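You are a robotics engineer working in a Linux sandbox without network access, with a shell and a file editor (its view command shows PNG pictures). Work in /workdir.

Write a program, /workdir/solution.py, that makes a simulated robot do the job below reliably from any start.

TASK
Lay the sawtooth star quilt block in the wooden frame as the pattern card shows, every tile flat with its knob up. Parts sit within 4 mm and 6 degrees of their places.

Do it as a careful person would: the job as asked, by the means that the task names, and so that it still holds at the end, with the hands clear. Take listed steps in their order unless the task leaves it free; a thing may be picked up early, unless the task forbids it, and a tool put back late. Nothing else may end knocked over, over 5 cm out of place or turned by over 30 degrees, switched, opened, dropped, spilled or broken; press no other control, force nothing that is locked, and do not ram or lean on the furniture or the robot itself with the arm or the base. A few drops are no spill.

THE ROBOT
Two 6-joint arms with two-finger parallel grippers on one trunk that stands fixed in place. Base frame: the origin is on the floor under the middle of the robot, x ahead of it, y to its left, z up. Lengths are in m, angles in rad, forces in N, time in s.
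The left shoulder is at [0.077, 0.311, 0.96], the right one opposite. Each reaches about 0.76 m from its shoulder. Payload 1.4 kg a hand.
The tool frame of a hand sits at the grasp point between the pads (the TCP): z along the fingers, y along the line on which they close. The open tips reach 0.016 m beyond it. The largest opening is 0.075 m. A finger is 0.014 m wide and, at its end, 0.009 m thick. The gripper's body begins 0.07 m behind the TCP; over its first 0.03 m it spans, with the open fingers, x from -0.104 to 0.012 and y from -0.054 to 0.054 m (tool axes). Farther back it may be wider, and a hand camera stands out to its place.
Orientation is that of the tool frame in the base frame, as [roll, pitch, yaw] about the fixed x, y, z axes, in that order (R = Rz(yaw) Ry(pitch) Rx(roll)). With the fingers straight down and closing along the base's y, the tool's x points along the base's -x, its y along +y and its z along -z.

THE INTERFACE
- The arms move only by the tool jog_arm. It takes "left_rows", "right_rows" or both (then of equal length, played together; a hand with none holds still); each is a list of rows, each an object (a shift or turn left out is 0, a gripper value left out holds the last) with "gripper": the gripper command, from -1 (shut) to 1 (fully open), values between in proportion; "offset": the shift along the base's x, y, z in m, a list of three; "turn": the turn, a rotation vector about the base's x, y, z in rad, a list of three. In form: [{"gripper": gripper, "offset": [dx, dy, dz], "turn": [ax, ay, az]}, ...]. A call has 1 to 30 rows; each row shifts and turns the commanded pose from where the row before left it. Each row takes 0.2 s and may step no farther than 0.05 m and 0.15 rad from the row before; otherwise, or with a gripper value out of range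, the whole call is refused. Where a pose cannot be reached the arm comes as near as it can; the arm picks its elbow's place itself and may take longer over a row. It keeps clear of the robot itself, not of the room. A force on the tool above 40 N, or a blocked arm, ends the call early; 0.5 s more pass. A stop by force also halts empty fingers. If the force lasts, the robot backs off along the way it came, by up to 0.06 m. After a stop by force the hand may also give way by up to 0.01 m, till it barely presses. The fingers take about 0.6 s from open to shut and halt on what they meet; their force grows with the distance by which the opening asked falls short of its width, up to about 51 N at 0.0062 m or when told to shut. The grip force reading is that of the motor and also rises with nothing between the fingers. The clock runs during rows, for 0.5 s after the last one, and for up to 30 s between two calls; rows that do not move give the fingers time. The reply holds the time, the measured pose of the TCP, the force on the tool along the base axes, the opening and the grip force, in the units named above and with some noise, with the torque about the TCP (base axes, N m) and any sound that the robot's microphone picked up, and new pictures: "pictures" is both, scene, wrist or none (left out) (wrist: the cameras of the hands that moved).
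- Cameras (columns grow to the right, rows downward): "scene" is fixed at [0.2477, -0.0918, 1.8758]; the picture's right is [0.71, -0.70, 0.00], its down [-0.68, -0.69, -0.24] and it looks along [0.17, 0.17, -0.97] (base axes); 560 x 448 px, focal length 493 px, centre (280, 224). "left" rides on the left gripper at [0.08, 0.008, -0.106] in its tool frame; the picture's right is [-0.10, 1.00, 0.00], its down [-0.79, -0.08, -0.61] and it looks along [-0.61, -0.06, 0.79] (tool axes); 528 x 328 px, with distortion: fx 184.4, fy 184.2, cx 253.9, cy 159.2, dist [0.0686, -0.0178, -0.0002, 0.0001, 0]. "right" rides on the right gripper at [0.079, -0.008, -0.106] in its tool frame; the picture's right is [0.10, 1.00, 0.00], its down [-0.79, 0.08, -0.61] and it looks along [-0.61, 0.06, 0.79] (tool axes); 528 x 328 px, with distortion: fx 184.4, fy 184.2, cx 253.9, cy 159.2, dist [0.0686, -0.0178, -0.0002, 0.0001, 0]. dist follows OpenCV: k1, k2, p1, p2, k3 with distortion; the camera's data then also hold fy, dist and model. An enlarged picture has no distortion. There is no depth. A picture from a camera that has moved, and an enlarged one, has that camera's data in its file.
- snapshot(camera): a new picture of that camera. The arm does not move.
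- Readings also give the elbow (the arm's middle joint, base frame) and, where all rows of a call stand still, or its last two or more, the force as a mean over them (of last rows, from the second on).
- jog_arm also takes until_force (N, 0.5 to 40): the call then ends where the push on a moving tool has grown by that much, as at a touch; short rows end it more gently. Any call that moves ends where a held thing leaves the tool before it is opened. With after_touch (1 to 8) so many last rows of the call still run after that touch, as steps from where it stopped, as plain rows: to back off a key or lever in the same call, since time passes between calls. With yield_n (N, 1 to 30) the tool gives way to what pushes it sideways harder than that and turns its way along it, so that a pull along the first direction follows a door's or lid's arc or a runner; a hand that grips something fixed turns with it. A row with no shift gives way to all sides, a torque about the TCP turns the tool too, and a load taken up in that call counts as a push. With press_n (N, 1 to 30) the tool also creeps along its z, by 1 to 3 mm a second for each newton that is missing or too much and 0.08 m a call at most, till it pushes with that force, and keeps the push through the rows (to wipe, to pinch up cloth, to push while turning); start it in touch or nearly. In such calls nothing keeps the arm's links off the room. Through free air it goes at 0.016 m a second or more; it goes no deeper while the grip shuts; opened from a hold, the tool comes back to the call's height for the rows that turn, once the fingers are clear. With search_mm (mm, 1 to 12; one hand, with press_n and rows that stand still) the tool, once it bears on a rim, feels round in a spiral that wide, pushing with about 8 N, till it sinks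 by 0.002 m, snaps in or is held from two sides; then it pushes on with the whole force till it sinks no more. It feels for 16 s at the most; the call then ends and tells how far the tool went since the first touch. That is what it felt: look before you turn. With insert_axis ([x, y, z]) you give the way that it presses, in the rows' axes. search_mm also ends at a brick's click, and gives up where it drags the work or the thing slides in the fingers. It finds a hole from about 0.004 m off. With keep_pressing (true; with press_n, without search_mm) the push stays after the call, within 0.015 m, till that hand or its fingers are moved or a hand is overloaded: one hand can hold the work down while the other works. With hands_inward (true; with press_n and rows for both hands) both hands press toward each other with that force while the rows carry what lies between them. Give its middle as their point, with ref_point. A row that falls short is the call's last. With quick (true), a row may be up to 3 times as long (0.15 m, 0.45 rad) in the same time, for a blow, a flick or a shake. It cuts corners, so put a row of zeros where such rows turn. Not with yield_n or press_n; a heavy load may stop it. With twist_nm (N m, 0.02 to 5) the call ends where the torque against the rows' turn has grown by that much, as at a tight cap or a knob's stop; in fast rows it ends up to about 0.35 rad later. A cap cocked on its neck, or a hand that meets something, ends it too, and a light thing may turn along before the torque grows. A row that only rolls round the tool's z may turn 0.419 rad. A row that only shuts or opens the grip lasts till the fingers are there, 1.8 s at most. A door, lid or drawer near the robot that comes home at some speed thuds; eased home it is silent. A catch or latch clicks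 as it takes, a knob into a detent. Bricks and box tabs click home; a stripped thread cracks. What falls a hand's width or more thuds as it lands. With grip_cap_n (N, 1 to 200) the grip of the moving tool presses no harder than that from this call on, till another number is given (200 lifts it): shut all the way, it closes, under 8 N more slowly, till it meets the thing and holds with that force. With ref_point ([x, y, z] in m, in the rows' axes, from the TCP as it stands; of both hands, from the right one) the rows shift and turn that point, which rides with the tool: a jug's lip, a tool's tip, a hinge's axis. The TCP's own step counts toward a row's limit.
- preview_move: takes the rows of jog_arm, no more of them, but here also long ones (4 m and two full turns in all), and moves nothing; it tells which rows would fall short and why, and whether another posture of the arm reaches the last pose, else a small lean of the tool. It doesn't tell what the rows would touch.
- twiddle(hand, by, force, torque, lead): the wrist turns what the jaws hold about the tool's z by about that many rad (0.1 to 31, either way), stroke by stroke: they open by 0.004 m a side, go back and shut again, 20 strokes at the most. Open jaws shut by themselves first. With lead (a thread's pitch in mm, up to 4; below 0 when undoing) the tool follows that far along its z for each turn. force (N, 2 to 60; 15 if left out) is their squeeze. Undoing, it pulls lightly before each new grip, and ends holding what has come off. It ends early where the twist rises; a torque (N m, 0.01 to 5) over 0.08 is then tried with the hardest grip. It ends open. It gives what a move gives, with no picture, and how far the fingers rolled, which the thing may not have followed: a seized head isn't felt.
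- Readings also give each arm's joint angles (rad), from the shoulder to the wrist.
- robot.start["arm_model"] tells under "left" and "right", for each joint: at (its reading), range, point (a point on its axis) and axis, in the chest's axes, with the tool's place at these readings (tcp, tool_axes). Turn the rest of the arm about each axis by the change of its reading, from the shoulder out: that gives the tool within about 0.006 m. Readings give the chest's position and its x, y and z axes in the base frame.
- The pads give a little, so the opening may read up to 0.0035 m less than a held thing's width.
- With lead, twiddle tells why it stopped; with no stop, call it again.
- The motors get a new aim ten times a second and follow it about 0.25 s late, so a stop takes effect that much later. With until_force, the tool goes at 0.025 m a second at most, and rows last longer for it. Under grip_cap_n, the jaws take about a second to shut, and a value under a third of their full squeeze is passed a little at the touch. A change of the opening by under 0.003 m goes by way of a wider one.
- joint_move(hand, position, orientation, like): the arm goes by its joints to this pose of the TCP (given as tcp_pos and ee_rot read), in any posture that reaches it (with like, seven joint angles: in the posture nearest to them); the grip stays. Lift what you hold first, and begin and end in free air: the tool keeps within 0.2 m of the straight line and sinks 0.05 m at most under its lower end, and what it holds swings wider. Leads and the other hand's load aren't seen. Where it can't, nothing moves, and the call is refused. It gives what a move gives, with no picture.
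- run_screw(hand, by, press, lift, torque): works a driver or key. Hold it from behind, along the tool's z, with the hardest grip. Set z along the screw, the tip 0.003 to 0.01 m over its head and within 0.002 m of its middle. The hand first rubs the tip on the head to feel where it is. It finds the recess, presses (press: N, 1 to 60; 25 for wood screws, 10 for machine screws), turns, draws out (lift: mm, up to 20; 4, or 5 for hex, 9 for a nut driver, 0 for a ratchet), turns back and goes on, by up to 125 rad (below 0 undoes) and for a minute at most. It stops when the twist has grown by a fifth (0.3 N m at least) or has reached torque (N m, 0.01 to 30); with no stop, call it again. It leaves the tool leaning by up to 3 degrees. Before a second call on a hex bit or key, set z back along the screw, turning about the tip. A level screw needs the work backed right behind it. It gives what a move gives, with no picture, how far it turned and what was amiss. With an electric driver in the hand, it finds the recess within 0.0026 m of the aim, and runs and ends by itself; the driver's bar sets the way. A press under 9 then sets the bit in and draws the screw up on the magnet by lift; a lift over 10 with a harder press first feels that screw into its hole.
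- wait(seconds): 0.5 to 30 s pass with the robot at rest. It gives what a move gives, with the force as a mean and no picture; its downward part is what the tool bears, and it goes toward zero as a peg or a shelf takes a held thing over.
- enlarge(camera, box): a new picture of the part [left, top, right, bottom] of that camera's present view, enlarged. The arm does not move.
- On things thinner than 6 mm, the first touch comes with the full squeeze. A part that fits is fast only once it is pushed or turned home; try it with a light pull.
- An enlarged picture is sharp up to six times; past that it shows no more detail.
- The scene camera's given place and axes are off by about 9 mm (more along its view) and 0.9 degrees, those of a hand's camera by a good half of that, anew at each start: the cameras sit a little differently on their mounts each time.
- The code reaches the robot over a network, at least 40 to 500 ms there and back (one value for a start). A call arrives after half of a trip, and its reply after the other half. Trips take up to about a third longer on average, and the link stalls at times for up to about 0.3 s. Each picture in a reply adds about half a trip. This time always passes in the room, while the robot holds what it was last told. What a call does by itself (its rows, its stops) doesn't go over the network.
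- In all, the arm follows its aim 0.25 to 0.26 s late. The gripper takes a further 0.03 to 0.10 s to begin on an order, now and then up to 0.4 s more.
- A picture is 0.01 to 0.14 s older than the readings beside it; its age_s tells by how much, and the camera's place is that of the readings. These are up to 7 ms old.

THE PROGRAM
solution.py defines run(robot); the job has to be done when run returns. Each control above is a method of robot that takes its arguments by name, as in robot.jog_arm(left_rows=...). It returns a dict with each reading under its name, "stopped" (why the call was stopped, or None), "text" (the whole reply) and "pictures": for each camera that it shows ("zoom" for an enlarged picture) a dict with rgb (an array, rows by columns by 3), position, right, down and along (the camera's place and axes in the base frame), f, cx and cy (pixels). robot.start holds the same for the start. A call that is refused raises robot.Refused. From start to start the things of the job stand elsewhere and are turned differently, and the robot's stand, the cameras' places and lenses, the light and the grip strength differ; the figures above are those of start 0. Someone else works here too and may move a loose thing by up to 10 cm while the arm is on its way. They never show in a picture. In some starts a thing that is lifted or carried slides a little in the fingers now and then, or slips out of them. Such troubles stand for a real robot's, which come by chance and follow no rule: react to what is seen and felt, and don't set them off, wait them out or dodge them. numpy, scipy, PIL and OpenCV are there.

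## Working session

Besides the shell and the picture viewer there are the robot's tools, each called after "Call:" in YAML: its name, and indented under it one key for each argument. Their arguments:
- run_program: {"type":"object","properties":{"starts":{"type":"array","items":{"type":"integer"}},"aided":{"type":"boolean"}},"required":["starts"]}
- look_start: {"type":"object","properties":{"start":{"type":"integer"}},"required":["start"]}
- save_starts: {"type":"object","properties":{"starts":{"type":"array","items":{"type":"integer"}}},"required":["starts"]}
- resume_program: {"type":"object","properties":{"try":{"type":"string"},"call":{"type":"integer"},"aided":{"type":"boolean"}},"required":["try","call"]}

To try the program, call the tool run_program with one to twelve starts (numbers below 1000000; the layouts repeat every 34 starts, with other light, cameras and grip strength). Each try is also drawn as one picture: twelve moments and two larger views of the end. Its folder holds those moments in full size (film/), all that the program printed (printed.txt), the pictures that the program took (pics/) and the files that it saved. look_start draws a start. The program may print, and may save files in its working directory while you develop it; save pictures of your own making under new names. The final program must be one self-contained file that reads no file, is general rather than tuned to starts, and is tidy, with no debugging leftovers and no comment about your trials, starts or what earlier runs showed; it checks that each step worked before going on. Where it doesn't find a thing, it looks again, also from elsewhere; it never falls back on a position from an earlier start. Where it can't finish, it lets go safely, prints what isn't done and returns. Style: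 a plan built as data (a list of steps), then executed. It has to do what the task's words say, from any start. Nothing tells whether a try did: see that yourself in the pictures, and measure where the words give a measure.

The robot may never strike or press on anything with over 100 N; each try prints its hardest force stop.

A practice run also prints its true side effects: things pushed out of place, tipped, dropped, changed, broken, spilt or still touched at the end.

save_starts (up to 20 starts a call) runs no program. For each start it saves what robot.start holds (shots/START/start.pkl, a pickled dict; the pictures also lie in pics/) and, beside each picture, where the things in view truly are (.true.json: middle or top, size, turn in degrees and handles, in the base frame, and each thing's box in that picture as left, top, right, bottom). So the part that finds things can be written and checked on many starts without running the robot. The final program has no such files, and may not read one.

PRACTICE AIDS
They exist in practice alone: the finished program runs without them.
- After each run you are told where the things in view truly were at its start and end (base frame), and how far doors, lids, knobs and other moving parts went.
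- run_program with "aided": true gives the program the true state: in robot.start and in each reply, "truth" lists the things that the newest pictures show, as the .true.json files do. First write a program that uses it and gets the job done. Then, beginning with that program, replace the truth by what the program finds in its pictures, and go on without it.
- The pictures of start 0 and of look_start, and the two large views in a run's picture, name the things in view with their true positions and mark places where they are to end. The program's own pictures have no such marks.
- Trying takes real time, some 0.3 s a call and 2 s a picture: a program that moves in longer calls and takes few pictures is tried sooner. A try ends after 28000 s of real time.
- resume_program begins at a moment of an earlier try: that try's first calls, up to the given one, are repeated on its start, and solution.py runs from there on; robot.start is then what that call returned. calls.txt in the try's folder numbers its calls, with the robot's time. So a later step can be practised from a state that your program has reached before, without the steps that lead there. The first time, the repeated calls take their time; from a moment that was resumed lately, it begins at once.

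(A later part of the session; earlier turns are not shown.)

View /workdir/v/a.png

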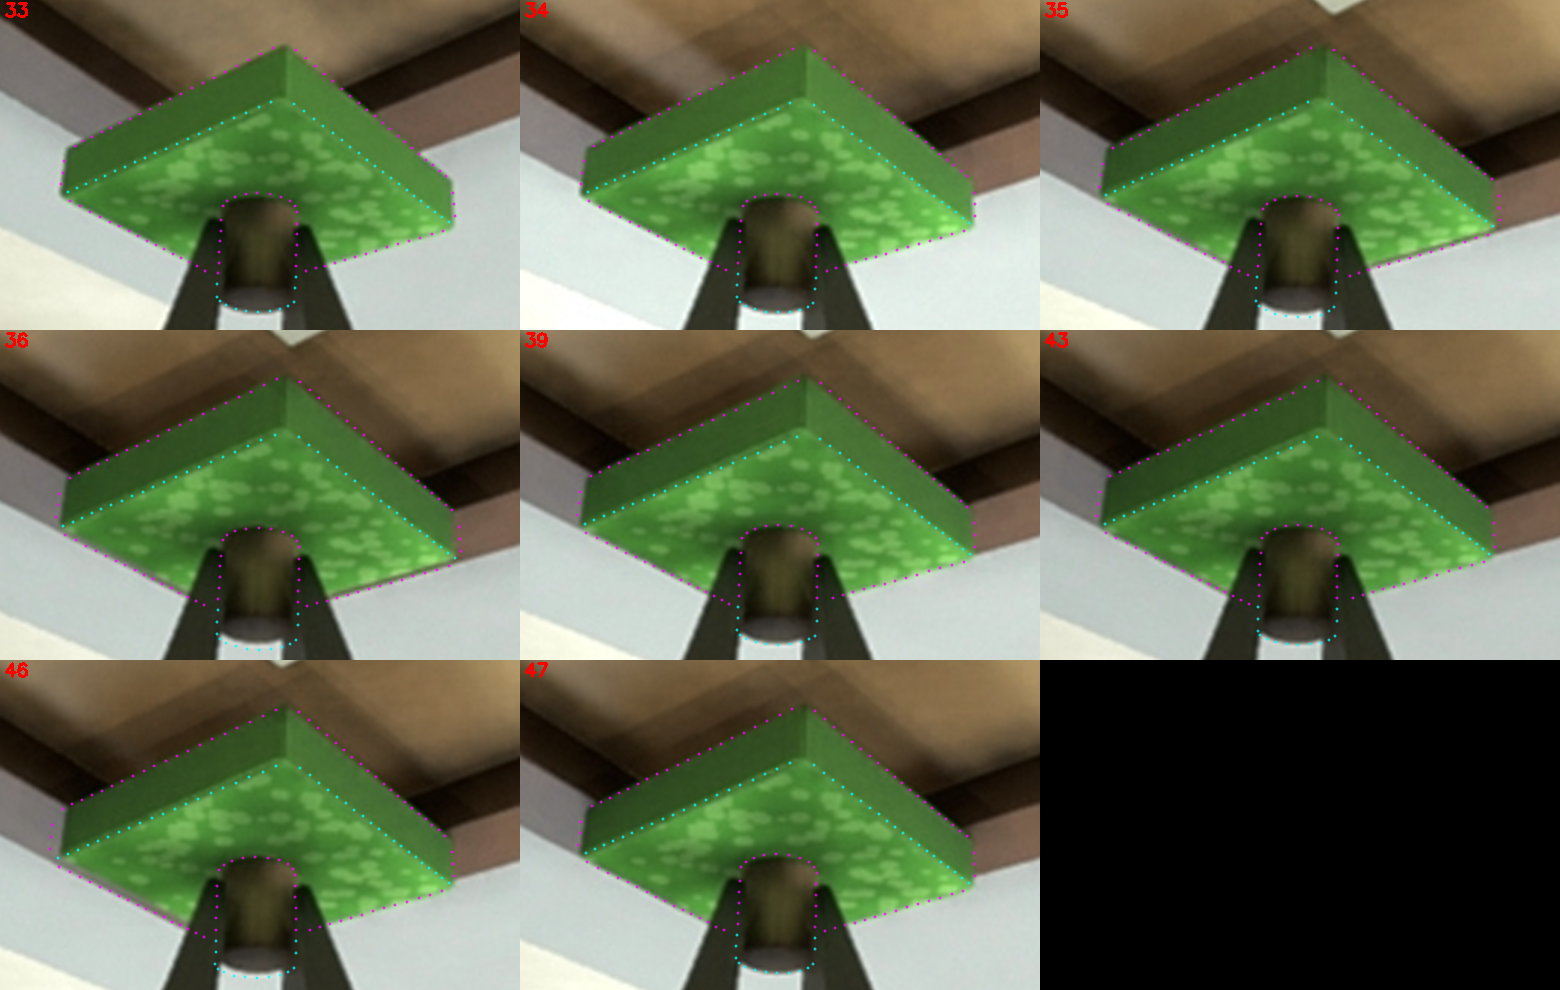

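```bash
cd /workdir; ls; wc -l src/*.py; cat build.py; cat src/a_geometry.py src/b_things.py
```

```text
L.py
__pycache__
ana1.py
ana2.py
ana3.py
build.py
debug.py
dev.py
ffits.pkl
geo1.py
geo2.py
kin0.py
mont.py
pics
quilt.py
runs
seg.py
shots
solution.py
src
start0
t1.py
t10.py
t11.py
t12.py
t13.py
t14.py
t15.py
t16.py
t17.py
t18.py
t2.py
t3.py
t3b.py
t4.py
t5.py
t6.py
t7.py
t8.py
t9.py
tfits.pkl
tips.pkl
truth.py
v
   80 src/a_geometry.py
  162 src/b_things.py
  289 src/c_vision.py
  342 src/d_arm.py
   92 src/e_routes.py
  478 src/f_job.py
    1 src/g_dev.py
 1444 total
import glob
open('/workdir/quilt.py','w').write(''.join(open(f).read() for f in sorted(glob.glob('/workdir/src/[a-z]_*.py'))).rstrip('\n')+'\n')
"""Lay the sawtooth star quilt block in its frame, as the pattern card shows.

The hand cameras do all the measuring: edge models of the frame and the tiles are fitted
to their pictures, so that hand, tile and frame are known relative to one another.
Poses are 4 x 4 matrices in the base frame; lengths are in m and angles in rad.
"""
from contextlib import suppress
from dataclasses import dataclass, field

import cv2
import numpy as np
from scipy.linalg import block_diag
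from scipy.optimize import linear_sum_assignment, minimize
from scipy.spatial.transform import Rotation

inv, norm = np.linalg.inv, np.linalg.norm
UP = np.array([0.0, 0.0, 1.0])


import sys; sys.path.insert(0, "/workdir"); from debug import dbg, record, save  #D


class Trouble(Exception):
    """A step did not work."""


# ---------------------------------------------------------------- poses

def make_pose(turn=(0, 0, 0), shift=(0, 0, 0)):
    """The pose with this rotation vector and this position."""
    pose = np.eye(4)
    pose[:3, :3] = cv2.Rodrigues(np.array(turn, float))[0]
    pose[:3, 3] = shift
    return pose


def flat_pose(place, yaw=0.0):
    return make_pose((0, 0, yaw), place)


def apply(pose, points):
    return np.asarray(points) @ pose[:3, :3].T + pose[:3, 3]


def nudged(pose, step):
    """The pose turned about its own origin by step[:3] and shifted by step[3:]."""
    moved = make_pose(step[:3]) @ pose
    moved[:3, 3] = pose[:3, 3] + step[3:]
    return moved


def raised(pose, height):
    return make_pose(shift=(0, 0, height)) @ pose


def difference(pose, origin):
    """The step that nudges origin into pose."""
    turn = Rotation.from_matrix(pose[:3, :3] @ origin[:3, :3].T).as_rotvec()
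    return np.r_[turn, pose[:3, 3] - origin[:3, 3]]


def yaw_of(pose):
    return np.arctan2(pose[1, 0] - pose[0, 1], pose[0, 0] + pose[1, 1])


def tilt_of(pose):
    return np.arccos(np.clip(pose[2, 2], -1, 1))


def apart(pose, other):
    """The level distance between two poses."""
    return norm(pose[:2, 3] - other[:2, 3])


def ring(count):
    """Level unit vectors all round."""
    angles = np.arange(count) * 2 * np.pi / count
    return np.c_[np.cos(angles), np.sin(angles), np.zeros(count)]


# ---------------------------------------------------------------- the things

# The frame's origin is the middle of its underside; a tile's is under its knob.
FRAME_OUTER, FRAME_INNER, PLATE_HALF = 0.108, 0.0911, 0.04478
FLOOR_TOP, PLATE_TOP, RIM_TOP = 0.006, 0.014, 0.015
PETAL_TIP, PETAL_WAIST, PETAL_HALF = 0.04186, 0.02651, 0.00513
TILE_THICK, KNOB_TOP, KNOB_RADIUS, KNOB_BEVEL = 0.0083, 0.0238, 0.0059, 0.001
OUTLINES = {
    "square": np.array([[-1, -1], [1, -1], [1, 1], [-1, 1]]) * 0.022,
    "small": (np.array([[0, 0], [1, 0], [0, 1]]) - (1 - 0.5 ** 0.5)) * 0.0432,
    "large": (np.array([[-1, 0], [1, 0], [0, 1]]) - [0, 2 ** 0.5 - 1]) * 0.0436,
}
KIND_OF = {"green": "square", "red": "small", "yellow": "small", "blue": "large"}


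CARD_BLOCK = 0.208      # the width of the block's picture on the card
CHANNEL = (PLATE_HALF + FRAME_INNER) / 2


@dataclass(eq=False)
class Tile:
    """A loose tile."""
    colour: str
    pose: np.ndarray

    @property
    def kind(self):
        return KIND_OF[self.colour]


@dataclass(eq=False)
class Slot:
    """A place in the block. All poses are in the frame's axes."""
    kind: str
    pose: np.ndarray
    snug: np.ndarray            # the shift from there that leaves the next tiles most room
    colour: str = None
    laid: np.ndarray = None     # the pose of the tile that lies there

    def turns(self):
        """The poses in which a tile fits."""
        count = 4 if self.kind == "square" else 1
        return [self.pose @ flat_pose((0, 0, 0), quarter * np.pi / 2) for quarter in range(count)]


def block_slots():
    """The sixteen slots, in the order of laying: corners, star points, large triangles."""
    inset = -OUTLINES["small"][0, 0] + 0.0012
    point = np.array([PLATE_HALF + inset, CHANNEL - OUTLINES["square"][2, 0] - inset + 0.0004])
    large = FRAME_INNER + OUTLINES["large"][0, 1] - 0.0015
    far_side = [("square", (CHANNEL, CHANNEL), 0, (0.001, 0.001)),
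                ("small", point, -90, (-0.001, 0.0015)),
                ("small", point * [1, -1], 0, (-0.001, -0.0015)),
                ("large", (large, 0), 90, (0, 0))]
    sides = [flat_pose((0, 0, 0), quarter * np.pi / 2) for quarter in range(4)]
    return [Slot(kind, side @ flat_pose((*place, FLOOR_TOP), np.radians(yaw)), apply(side, (*snug, 0)))
            for kind, place, yaw, snug in far_side for side in sides]


def square_outline(half, middle=(0, 0, 0)):
    return np.sign(OUTLINES["square"]) * half + np.asarray(middle)[:2]


def outline_at(kind, pose):
    return apply(pose, tile_body(kind)[:len(OUTLINES[kind])])[:, :2]


def gap(outline, other):
    """How far two convex outlines are apart; below zero, how far they overlap."""
    widest = -np.inf
    for first, second in ((outline, other), (other, outline)):
        sides = np.roll(first, -1, 0) - first
        outs = sides[:, ::-1] * [1, -1] / norm(sides, axis=1)[:, None]
        widest = max(widest, ((second[None] - first[:, None]) * outs[:, None]).sum(2).min(1).max())
    return widest


def prism(outline, bottom, top):
    return np.vstack([np.c_[outline, np.full(len(outline), z)] for z in (bottom, top)])


def tile_body(kind):
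    return prism(OUTLINES[kind], 0, TILE_THICK)


def knob_body():
    return prism(ring(16)[:, :2] * KNOB_RADIUS, TILE_THICK, KNOB_TOP)


def edge(start, end, outward, count, marked):
    """Samples of a straight edge, one a row: point, tangent, outward direction and mark.

    Across a marked edge the thing's own colour measure falls in the outward direction."""
    start, end = np.asarray(start, float), np.asarray(end, float)
    points = start + (end - start) * ((np.arange(count) + 1) / (count + 1))[:, None]
    return np.c_[points, np.tile(np.r_[end - start, outward, marked], (count, 1))]


def frame_edges(eye):
    """The frame's edges that can be seen from eye; marked where whiteness falls."""
    rows = []
    for out in ring(4):
        along = np.cross(UP, out)

        def side(half, z, outward, count, marked):
            middle = out * half + UP * z
            return edge(middle - along * half, middle + along * half, outward, count, marked)

        rows += [side(PLATE_HALF, PLATE_TOP, out, 24, 1), side(FRAME_INNER, RIM_TOP, out, 36, 0)]
        if eye @ out > FRAME_OUTER:
            rows += [side(FRAME_OUTER, 0, -out, 36, 1), side(FRAME_OUTER, RIM_TOP, out, 36, 0)]
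        else:
            rows.append(side(FRAME_OUTER, RIM_TOP, -out, 36, 1))
    for out in ring(16):
        for across in (np.cross(UP, out), np.cross(out, UP)):
            waist = out * PETAL_WAIST + across * PETAL_HALF + UP * PLATE_TOP
            rows.append(edge(waist, out * PETAL_TIP + UP * PLATE_TOP, -across, 3, 1))
    return np.vstack(rows)


def tile_edges(kind, eye, sunk=False):
    """A tile's edges that can be seen from eye; marked where its colour ends.

    Of a tile that is sunk in the frame only the top and the knob count."""
    corners = np.c_[OUTLINES[kind], np.zeros(len(OUTLINES[kind]))]
    sides = np.roll(corners, -1, 0) - corners
    outs = np.cross(sides, UP) / norm(sides, axis=1)[:, None]
    facing = ((eye - corners) * outs).sum(1) / norm(eye)
    top, rows = UP * TILE_THICK, []
    for i, (corner, side, out) in enumerate(zip(corners, sides, outs)):
        count = round(norm(side) / 0.0022)
        if facing[i] > 0 and not sunk:
            rows.append(edge(corner, corner + side, -UP, count, 1))
        if sunk or not 0 < facing[i] < 0.12:
            rows.append(edge(corner + top, corner + side + top, out, count, facing[i] <= 0))
        if (facing[i] > 0) != (facing[i - 1] > 0) and not sunk:
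            rows.append(edge(corner, corner + top, -side if facing[i] > 0 else sides[i - 1], 3, 1))
    rows = np.vstack(rows)
    rows = rows[~behind_knob(rows[:, :3], eye)]
    toward = np.r_[eye[:2], 0] / norm(eye[:2])
    knob = []
    for across in (np.cross(UP, toward), np.cross(toward, UP)):
        foot = across * KNOB_RADIUS
        knob.append(edge(foot + top, foot + UP * (KNOB_TOP - KNOB_BEVEL), -across, 7, 0))
    for out in ring(20):
        point, along = out * KNOB_RADIUS, np.cross(UP, out) * 1e-4
        point = point + (top if out @ toward > 0 else UP * (KNOB_TOP - KNOB_BEVEL))
        knob.append(edge(point - along, point + along, -out, 1, 0))
    knob = np.vstack(knob)
    behind = knob[:, :3] + (knob[:, :3] - eye) * ((knob[:, 2:3] - TILE_THICK) / (eye[2] - knob[:, 2:3]))
    knob[:, 9] = (((behind[:, None] - corners) * outs).sum(2) < -0.001).all(1)
    return np.vstack([rows, knob])


def behind_knob(points, eye):
    """Which points of a tile its own knob hides from eye."""
    rays = eye - points
    nearest = -(points[:, :2] * rays[:, :2]).sum(1) / (rays[:, :2] ** 2).sum(1)
    spots = points + rays * np.clip(nearest, 0, (KNOB_TOP - points[:, 2]) / rays[:, 2])[:, None]
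    return norm(spots[:, :2], axis=1) < KNOB_RADIUS + 0.001
```

```bash
cd /workdir; cat src/c_vision.py
```

```text
# ---------------------------------------------------------------- pictures

def colour_measure(rgb, name):
    """How much each pixel is of a tile colour (0 to 1), or how white it is."""
    if name == "white":
        return rgb.min(-1) / 100
    r, g, b = np.moveaxis(rgb / (rgb.max(-1, keepdims=True) + 12), -1, 0)
    if name == "blue":
        excess = (np.minimum(b - r, 2 * (b - g)) - 0.22) / 0.24
    elif name == "green":
        excess = (np.minimum(g - r, g - b) - 0.14) / 0.16
    elif name == "red":
        excess = (r - g - abs(g - b) - 0.35) / 0.24
    else:
        excess = (g - b - np.maximum(r - g, 2 * (g - r)) - 0.29) / 0.24
    return np.clip(excess + 0.5, 0, 1)


class View:
    """An undistorted picture, its camera's pose and the parts of it that are hidden."""

    def __init__(self, picture, camera, hand=None):
        self.rgb = cv2.GaussianBlur(picture["rgb"].astype(np.float32), (0, 0), 0.7)
        self.f = picture["f"]
        self.centre = np.array([picture["cx"], picture["cy"]]) - 0.5
        self.camera, self.hand = camera, hand
        self.hidden = np.zeros(self.rgb.shape[:2], np.uint8)
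        self.measures = {}

    def measure(self, name):
        if name not in self.measures:
            self.measures[name] = colour_measure(self.rgb, name).astype(np.float32)
        return self.measures[name]

    def local(self, points):
        return (np.asarray(points) - self.camera[:3, 3]) @ self.camera[:3, :3]

    def project(self, points):
        local = self.local(points)
        return local[..., :2] / np.maximum(local[..., 2:], 0.01) * self.f + self.centre

    def on_level(self, pixel, height):
        """Where a pixel's ray meets the level plane at this height."""
        ray = self.camera[:3, :3] @ np.r_[(pixel - self.centre) / self.f, 1]
        return self.camera[:3, 3] + ray * (height - self.camera[2, 3]) / min(ray[2], -1e-3)

    def sample(self, image, pixels, outside=0):
        return cv2.remap(image, pixels.astype(np.float32), None, cv2.INTER_LINEAR,
                         borderValue=[outside] * 3)

    def sees(self, pixels):
        """Which pixels of a two-dimensional array are in the picture and not hidden."""
        return self.sample(self.hidden, pixels, 255) == 0

    def covering(self, bodies):
        """The hidden parts together with these convex bodies."""
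        hidden = self.hidden.copy()
        for body in bodies:
            fill(hidden, self.project(body), 255, 2)
        return hidden


def fill(image, pixels, value, margin=0):
    """Paint the convex hull of the pixels."""
    hull = cv2.convexHull(np.round(np.clip(pixels, -9000, 9000) * 16).astype(np.int32))
    cv2.fillConvexPoly(image, hull, value, shift=4)
    if margin:
        cv2.polylines(image, [hull], True, value, 2 * margin, shift=4)


def across_edges(view, pose, edges):
    """The pixels of an edge model's samples and their outward normals in the picture."""
    pixels = view.project(apply(pose, edges[:, :3]))
    tangents = view.project(apply(pose, edges[:, :3] + 1e-3 * edges[:, 3:6])) - pixels
    outward = view.project(apply(pose, edges[:, :3] + 1e-3 * edges[:, 6:9])) - pixels
    normals = tangents[:, ::-1] * [1, -1] / (norm(tangents, axis=1)[:, None] + 1e-12)
    return pixels, normals * np.where((normals * outward).sum(1) < 0, -1, 1)[:, None]


def find_edges(view, pose, edges, reach, colour, hidden):
    """Search across each sample of an edge model for its edge in the picture.

    With a colour, the marked samples seek a fall of that measure; with none, all samples
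    seek any step. Gives the visible samples, their normals, the pixels found and which were."""
    if colour:
        edges = edges[edges[:, 9] > 0]
    pixels, normals = across_edges(view, pose, edges)
    offsets = np.arange(-reach - 1, reach + 1.1, 0.5)
    lines = pixels[:, None] + normals[:, None] * offsets[:, None]
    clear = view.sample(hidden, lines, 255) == 0
    visible = clear[:, len(offsets) // 2]
    if colour:
        profile = view.sample(view.measure(colour), lines)
        steps, least = profile[:, :-4] - profile[:, 4:], 0.12
    else:
        profile = view.sample(view.rgb, lines)
        steps, least = norm(profile[:, :-4] - profile[:, 4:], axis=2), 7
    steps = steps * (clear[:, :-4] & clear[:, 4:])
    offsets = offsets[2:-2]
    best = (steps * (1 - 0.4 * (offsets / reach) ** 2)).argmax(1)
    rows, inner = np.arange(len(best)), np.clip(best, 1, len(offsets) - 2)
    before, peak, after = steps[rows, inner - 1], steps[rows, inner], steps[rows, inner + 1]
    shift = 0.5 * (before - after) / np.minimum(before - 2 * peak + after, -1e-6)
    found = (peak > least) & (abs(shift) < 1.5)
    targets = pixels + normals * (offsets[inner] + 0.5 * np.clip(shift, -2, 2))[:, None]
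    return edges[visible, :3], normals[visible], targets[visible], found[visible]


@dataclass
class Fit:
    pose: np.ndarray
    support: float          # the share of the visible edge samples that the picture bears out
    samples: int
    information: np.ndarray


def fit_model(view, pose, edges_from, colour, reach, slack, hidden=None):
    """Fit an edge model's pose, coarse to fine. slack: how far it may be off, by axis."""
    hidden = view.hidden if hidden is None else hidden
    guess, stiffness = pose, np.diag(1 / np.square(slack))
    stages = [(reach * share, colour) for share in (1, 0.7, 0.5, 0.3, 0.15) if reach * share > 3]
    for reach, colour in stages + [(3, colour), (2.5, None), (1.5, None), (1.5, None)]:
        reach = round(reach * 2) / 2
        edges = edges_from(apply(inv(pose), view.camera[:3, 3]))
        points, normals, targets, found = find_edges(view, pose, edges, reach, colour, hidden)
        if found.sum() < 12:
            return Fit(pose, 0.0, 0, stiffness)
        scale = reach / 4
        for _ in range(4):
            world = apply(pose, points)
            local = view.local(world)
            errors = ((view.project(world) - targets) * normals).sum(1)
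            slopes = np.c_[normals, -(normals * local[:, :2]).sum(1) / local[:, 2]]
            slopes = slopes * view.f / local[:, 2:] @ view.camera[:3, :3].T
            jacobian = np.c_[np.cross(world - pose[:3, 3], slopes), slopes]
            weights = found / (scale ** 2 + errors ** 2) / 4
            information = jacobian.T * weights @ jacobian
            pull = jacobian.T @ (weights * errors) + stiffness @ difference(pose, guess)
            pose = nudged(pose, -np.linalg.solve(information + stiffness, pull))
    return Fit(pose, float(np.mean(found & (abs(errors) < 0.8))), len(points), information)


def slack_of(tilt, yaw, level, height):
    return np.array([tilt, tilt, yaw, level, level, height])


def fit_dark_on_pale(view, guess, edges_from, error, slack, hidden):
    """Fit a model whose marked edges are falls of whiteness, from a guess off by about error."""
    reach = error * view.f / norm(view.local(guess[:3, 3]))
    edges = edges_from(apply(inv(guess), view.camera[:3, 3]))
    edges = edges[edges[:, 9] > 0]
    pixels, outward = across_edges(view, guess, edges)
    spread = np.linspace(-reach, reach, 25)
    shifts = np.stack(np.meshgrid(spread, spread), -1).reshape(-1, 1, 2)
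    white = cv2.GaussianBlur(view.measure("white"), (0, 0), max(reach / 14, 1))
    falls = view.sample(white, pixels + shifts - 3 * outward) - view.sample(white, pixels + shifts + 3 * outward)
    scores = (falls * (view.sample(hidden, pixels + shifts, 255) == 0)).sum(1)
    shift = view.camera[:3, :2] @ shifts[scores.argmax(), 0] * view.local(guess[:3, 3])[2] / view.f
    shifted = nudged(guess, np.r_[0, 0, 0, shift])
    fits = [fit_model(view, start, edges_from, "white", max(reach * share, 4), slack, hidden)
            for start, share in ((shifted, 0.2), (shifted, 0.5), (guess, 0.3), (guess, 1))]
    return max(fits, key=lambda fit: fit.support * fit.samples)


def fit_frame(view, guess, error, bodies=()):
    """The frame's pose; the bodies hide parts of it."""
    slack = slack_of(0.04, 0.1, 2 * error, 2 * error)
    return fit_dark_on_pale(view, guess, frame_edges, error, slack, view.covering(bodies))


def spot_frame(view, height):
    """A rough pose of the frame, by the best match of its sunflower plate seen from above."""
    cell = 0.002
    template = np.zeros((240, 240), np.float32)
    fill(template, ring(4)[:, :2] @ [[1, 1], [-1, 1]] * PLATE_HALF / cell * 4 + 119.5, 1.0)
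    cv2.circle(template, (120, 120), int(0.033 / cell * 4), 0.0, -1)
    xs, ys = np.arange(0.1, 0.9, cell), np.arange(-0.6, 0.6, cell)
    grid = np.stack([*np.meshgrid(xs, ys), np.full((len(ys), len(xs)), height + PLATE_TOP)], -1)
    pixels = view.project(grid)
    above = np.where(view.sees(pixels), view.sample(view.measure("white"), pixels), 0.9)
    best = (-np.inf, None)
    for yaw in np.arange(-45, 45, 7.5):
        turned = cv2.warpAffine(template, cv2.getRotationMatrix2D((119.5, 119.5), -yaw, 1), (240, 240))
        turned = cv2.resize(turned, (60, 60), interpolation=cv2.INTER_AREA)
        scores = cv2.matchTemplate(above.astype(np.float32), turned, cv2.TM_CCOEFF_NORMED)
        _, score, _, (i, j) = cv2.minMaxLoc(scores)
        if score > best[0]:
            best = (score, flat_pose((xs[i] + 29.5 * cell, ys[j] + 29.5 * cell, height), np.radians(yaw)))
    return best[1]


def tile_mask(view, body, pose, shape, origin=0, zoom=1):
    """A tile's picture: 1 on its body, -1 on its knob, 0 elsewhere."""
    mask = np.zeros(shape, np.float32)
    for part, value in ((body, 1), (knob_body(), -1)):
        fill(mask, (view.project(apply(pose, part)) - origin) * zoom, value)
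    return mask


def fit_tile(view, colour, guess, error, slack, hidden=None, sunk=False):
    """A tile's pose. Its support also counts the colour on its top and the lack of it on its knob."""
    kind = KIND_OF[colour]
    reach = error * view.f / norm(view.local(guess[:3, 3]))
    fit = fit_model(view, guess, lambda eye: tile_edges(kind, eye, sunk), colour, reach, slack, hidden)
    if fit.samples:
        mask = tile_mask(view, tile_body(kind)[-len(OUTLINES[kind]):], fit.pose, view.hidden.shape)
        mask[(view.hidden if hidden is None else hidden) > 0] = 0
        coloured = view.measure(colour) > 0.5
        fit.support *= coloured[mask > 0].sum() / max((mask > 0).sum(), 1)
        fit.support *= 1 - coloured[mask < 0].sum() / max((mask < 0).sum(), 1)
    return fit


def spot_tile(view, colour, place, within, hidden=None):
    """The best fit of a tile of this colour that lies, in any pose, near place."""
    kind = KIND_OF[colour]
    hidden = view.hidden if hidden is None else hidden
    depth, middle = view.local(place)[2], view.project(place)
    zoom = depth / view.f / 0.0016
    half, extra = 36, int(within / 0.0016)
    size = 2 * (half + extra) + 1
    pixels = (np.stack(np.meshgrid(*[np.arange(size)] * 2), -1) - half - extra) / zoom + middle
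    patch = (2 * view.sample(view.measure(colour), pixels) - 1) * (view.sample(hidden, pixels, 255) == 0)
    guesses = []
    for tilt in [np.zeros(3), *(ring(6) * 0.42)]:
        for yaw in np.arange(0, np.pi / 2 if kind == "square" else 2 * np.pi, np.pi / 12):
            pose = nudged(flat_pose(place, yaw), np.r_[tilt, 0, 0, 0])
            if apply(inv(pose), view.camera[:3, 3])[2] < 2 * KNOB_TOP:
                continue
            mask = tile_mask(view, tile_body(kind), pose, (2 * half + 1,) * 2, middle - half / zoom, zoom)
            mask -= 0.5 * (cv2.dilate(abs(mask), np.ones((5, 5))) - abs(mask))
            _, score, _, corner = cv2.minMaxLoc(cv2.matchTemplate(patch, mask, cv2.TM_CCORR))
            shift = view.camera[:3, :2] @ (np.array(corner) - extra) * 0.0016
            guesses.append((score / norm(mask) * (0.95 if tilt.any() else 1),
                            nudged(pose, np.r_[0, 0, 0, shift])))
    guesses.sort(key=lambda guess: -guess[0])
    fits = [fit_tile(view, colour, pose, 0.006, slack_of(0.4, 0.5, 0.03, 0.025), hidden)
            for _, pose in guesses[:10]]
    return max(fits, key=lambda fit: fit.support, default=Fit(flat_pose(place), 0.0, 0, None))


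def colour_patches(view, colour, height, hidden):
    """Where patches of a colour and of about a tile's size lie, taken to be at this height."""
    mask = ((view.measure(colour) > 0.5) & (hidden == 0)).astype(np.uint8)
    mask = cv2.morphologyEx(mask, cv2.MORPH_OPEN, np.ones((2, 2), np.uint8))
    _, _, stats, middles = cv2.connectedComponentsWithStats(mask)
    places = []
    for pixels, middle in zip(stats[1:, cv2.CC_STAT_AREA], middles[1:]):
        place = view.on_level(middle, height)
        if 0.00016 < pixels * (view.local(place)[2] / view.f) ** 2 < 0.008:
            places.append(place)
    return places


def many_coloured(view):
    """The outlines of the patches in which at least three of the tiles' colours meet."""
    masks = np.array([view.measure(colour) > 0.5 for colour in KIND_OF])
    joined = cv2.morphologyEx(masks.any(0).astype(np.uint8), cv2.MORPH_CLOSE, np.ones((5, 5), np.uint8))
    outlines = []
    for contour in cv2.findContours(joined, cv2.RETR_EXTERNAL, cv2.CHAIN_APPROX_NONE)[0]:
        inside = cv2.drawContours(np.zeros_like(joined), [contour], 0, 1, -1) > 0
        if inside.sum() > 250 and (masks[:, inside].mean(1) > 0.05).sum() >= 3:
            outlines.append(cv2.convexHull(contour)[:, 0].astype(np.float32))
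    return sorted(outlines, key=cv2.contourArea, reverse=True)


def read_block(view, outline, slots):
    """The card's pose (x up, z out of its face) and the colour it shows in each slot, or None."""
    corners = cv2.approxPolyDP(outline, 0.03 * cv2.arcLength(outline, True), True)[:, 0]
    if len(corners) != 4:
        return None
    corners = corners[::-1] if cv2.contourArea(corners, True) > 0 else corners
    block = np.c_[square_outline(CARD_BLOCK / 2), np.zeros(4)]
    lens = np.array([[view.f, 0, view.centre[0]], [0, view.f, view.centre[1]], [0, 0, 1]])
    _, turn, shift = cv2.solvePnP(block, corners.astype(float), lens, None, flags=cv2.SOLVEPNP_SQPNP)
    card = view.camera @ make_pose(turn, shift[:, 0])
    card = max((card @ flat_pose((0, 0, 0), quarter * np.pi / 2) for quarter in range(4)), key=lambda pose: pose[2, 0])
    colours = []
    for slot in slots:
        spots = (slot.pose[:3, 3] + ring(12) * 0.0095) * [1, 1, 0] * CARD_BLOCK / (2 * FRAME_INNER)
        pixels = view.project(apply(card, spots))[None]
        shares = {colour: view.sample(view.measure(colour), pixels).mean()
                  for colour in KIND_OF if KIND_OF[colour] == slot.kind}
        colours.append(max(shares, key=shares.get))
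        if shares[colours[-1]] < 0.5:
            return None
    return (card, colours) if all(colours.count(colour) == 4 for colour in KIND_OF) else None
```

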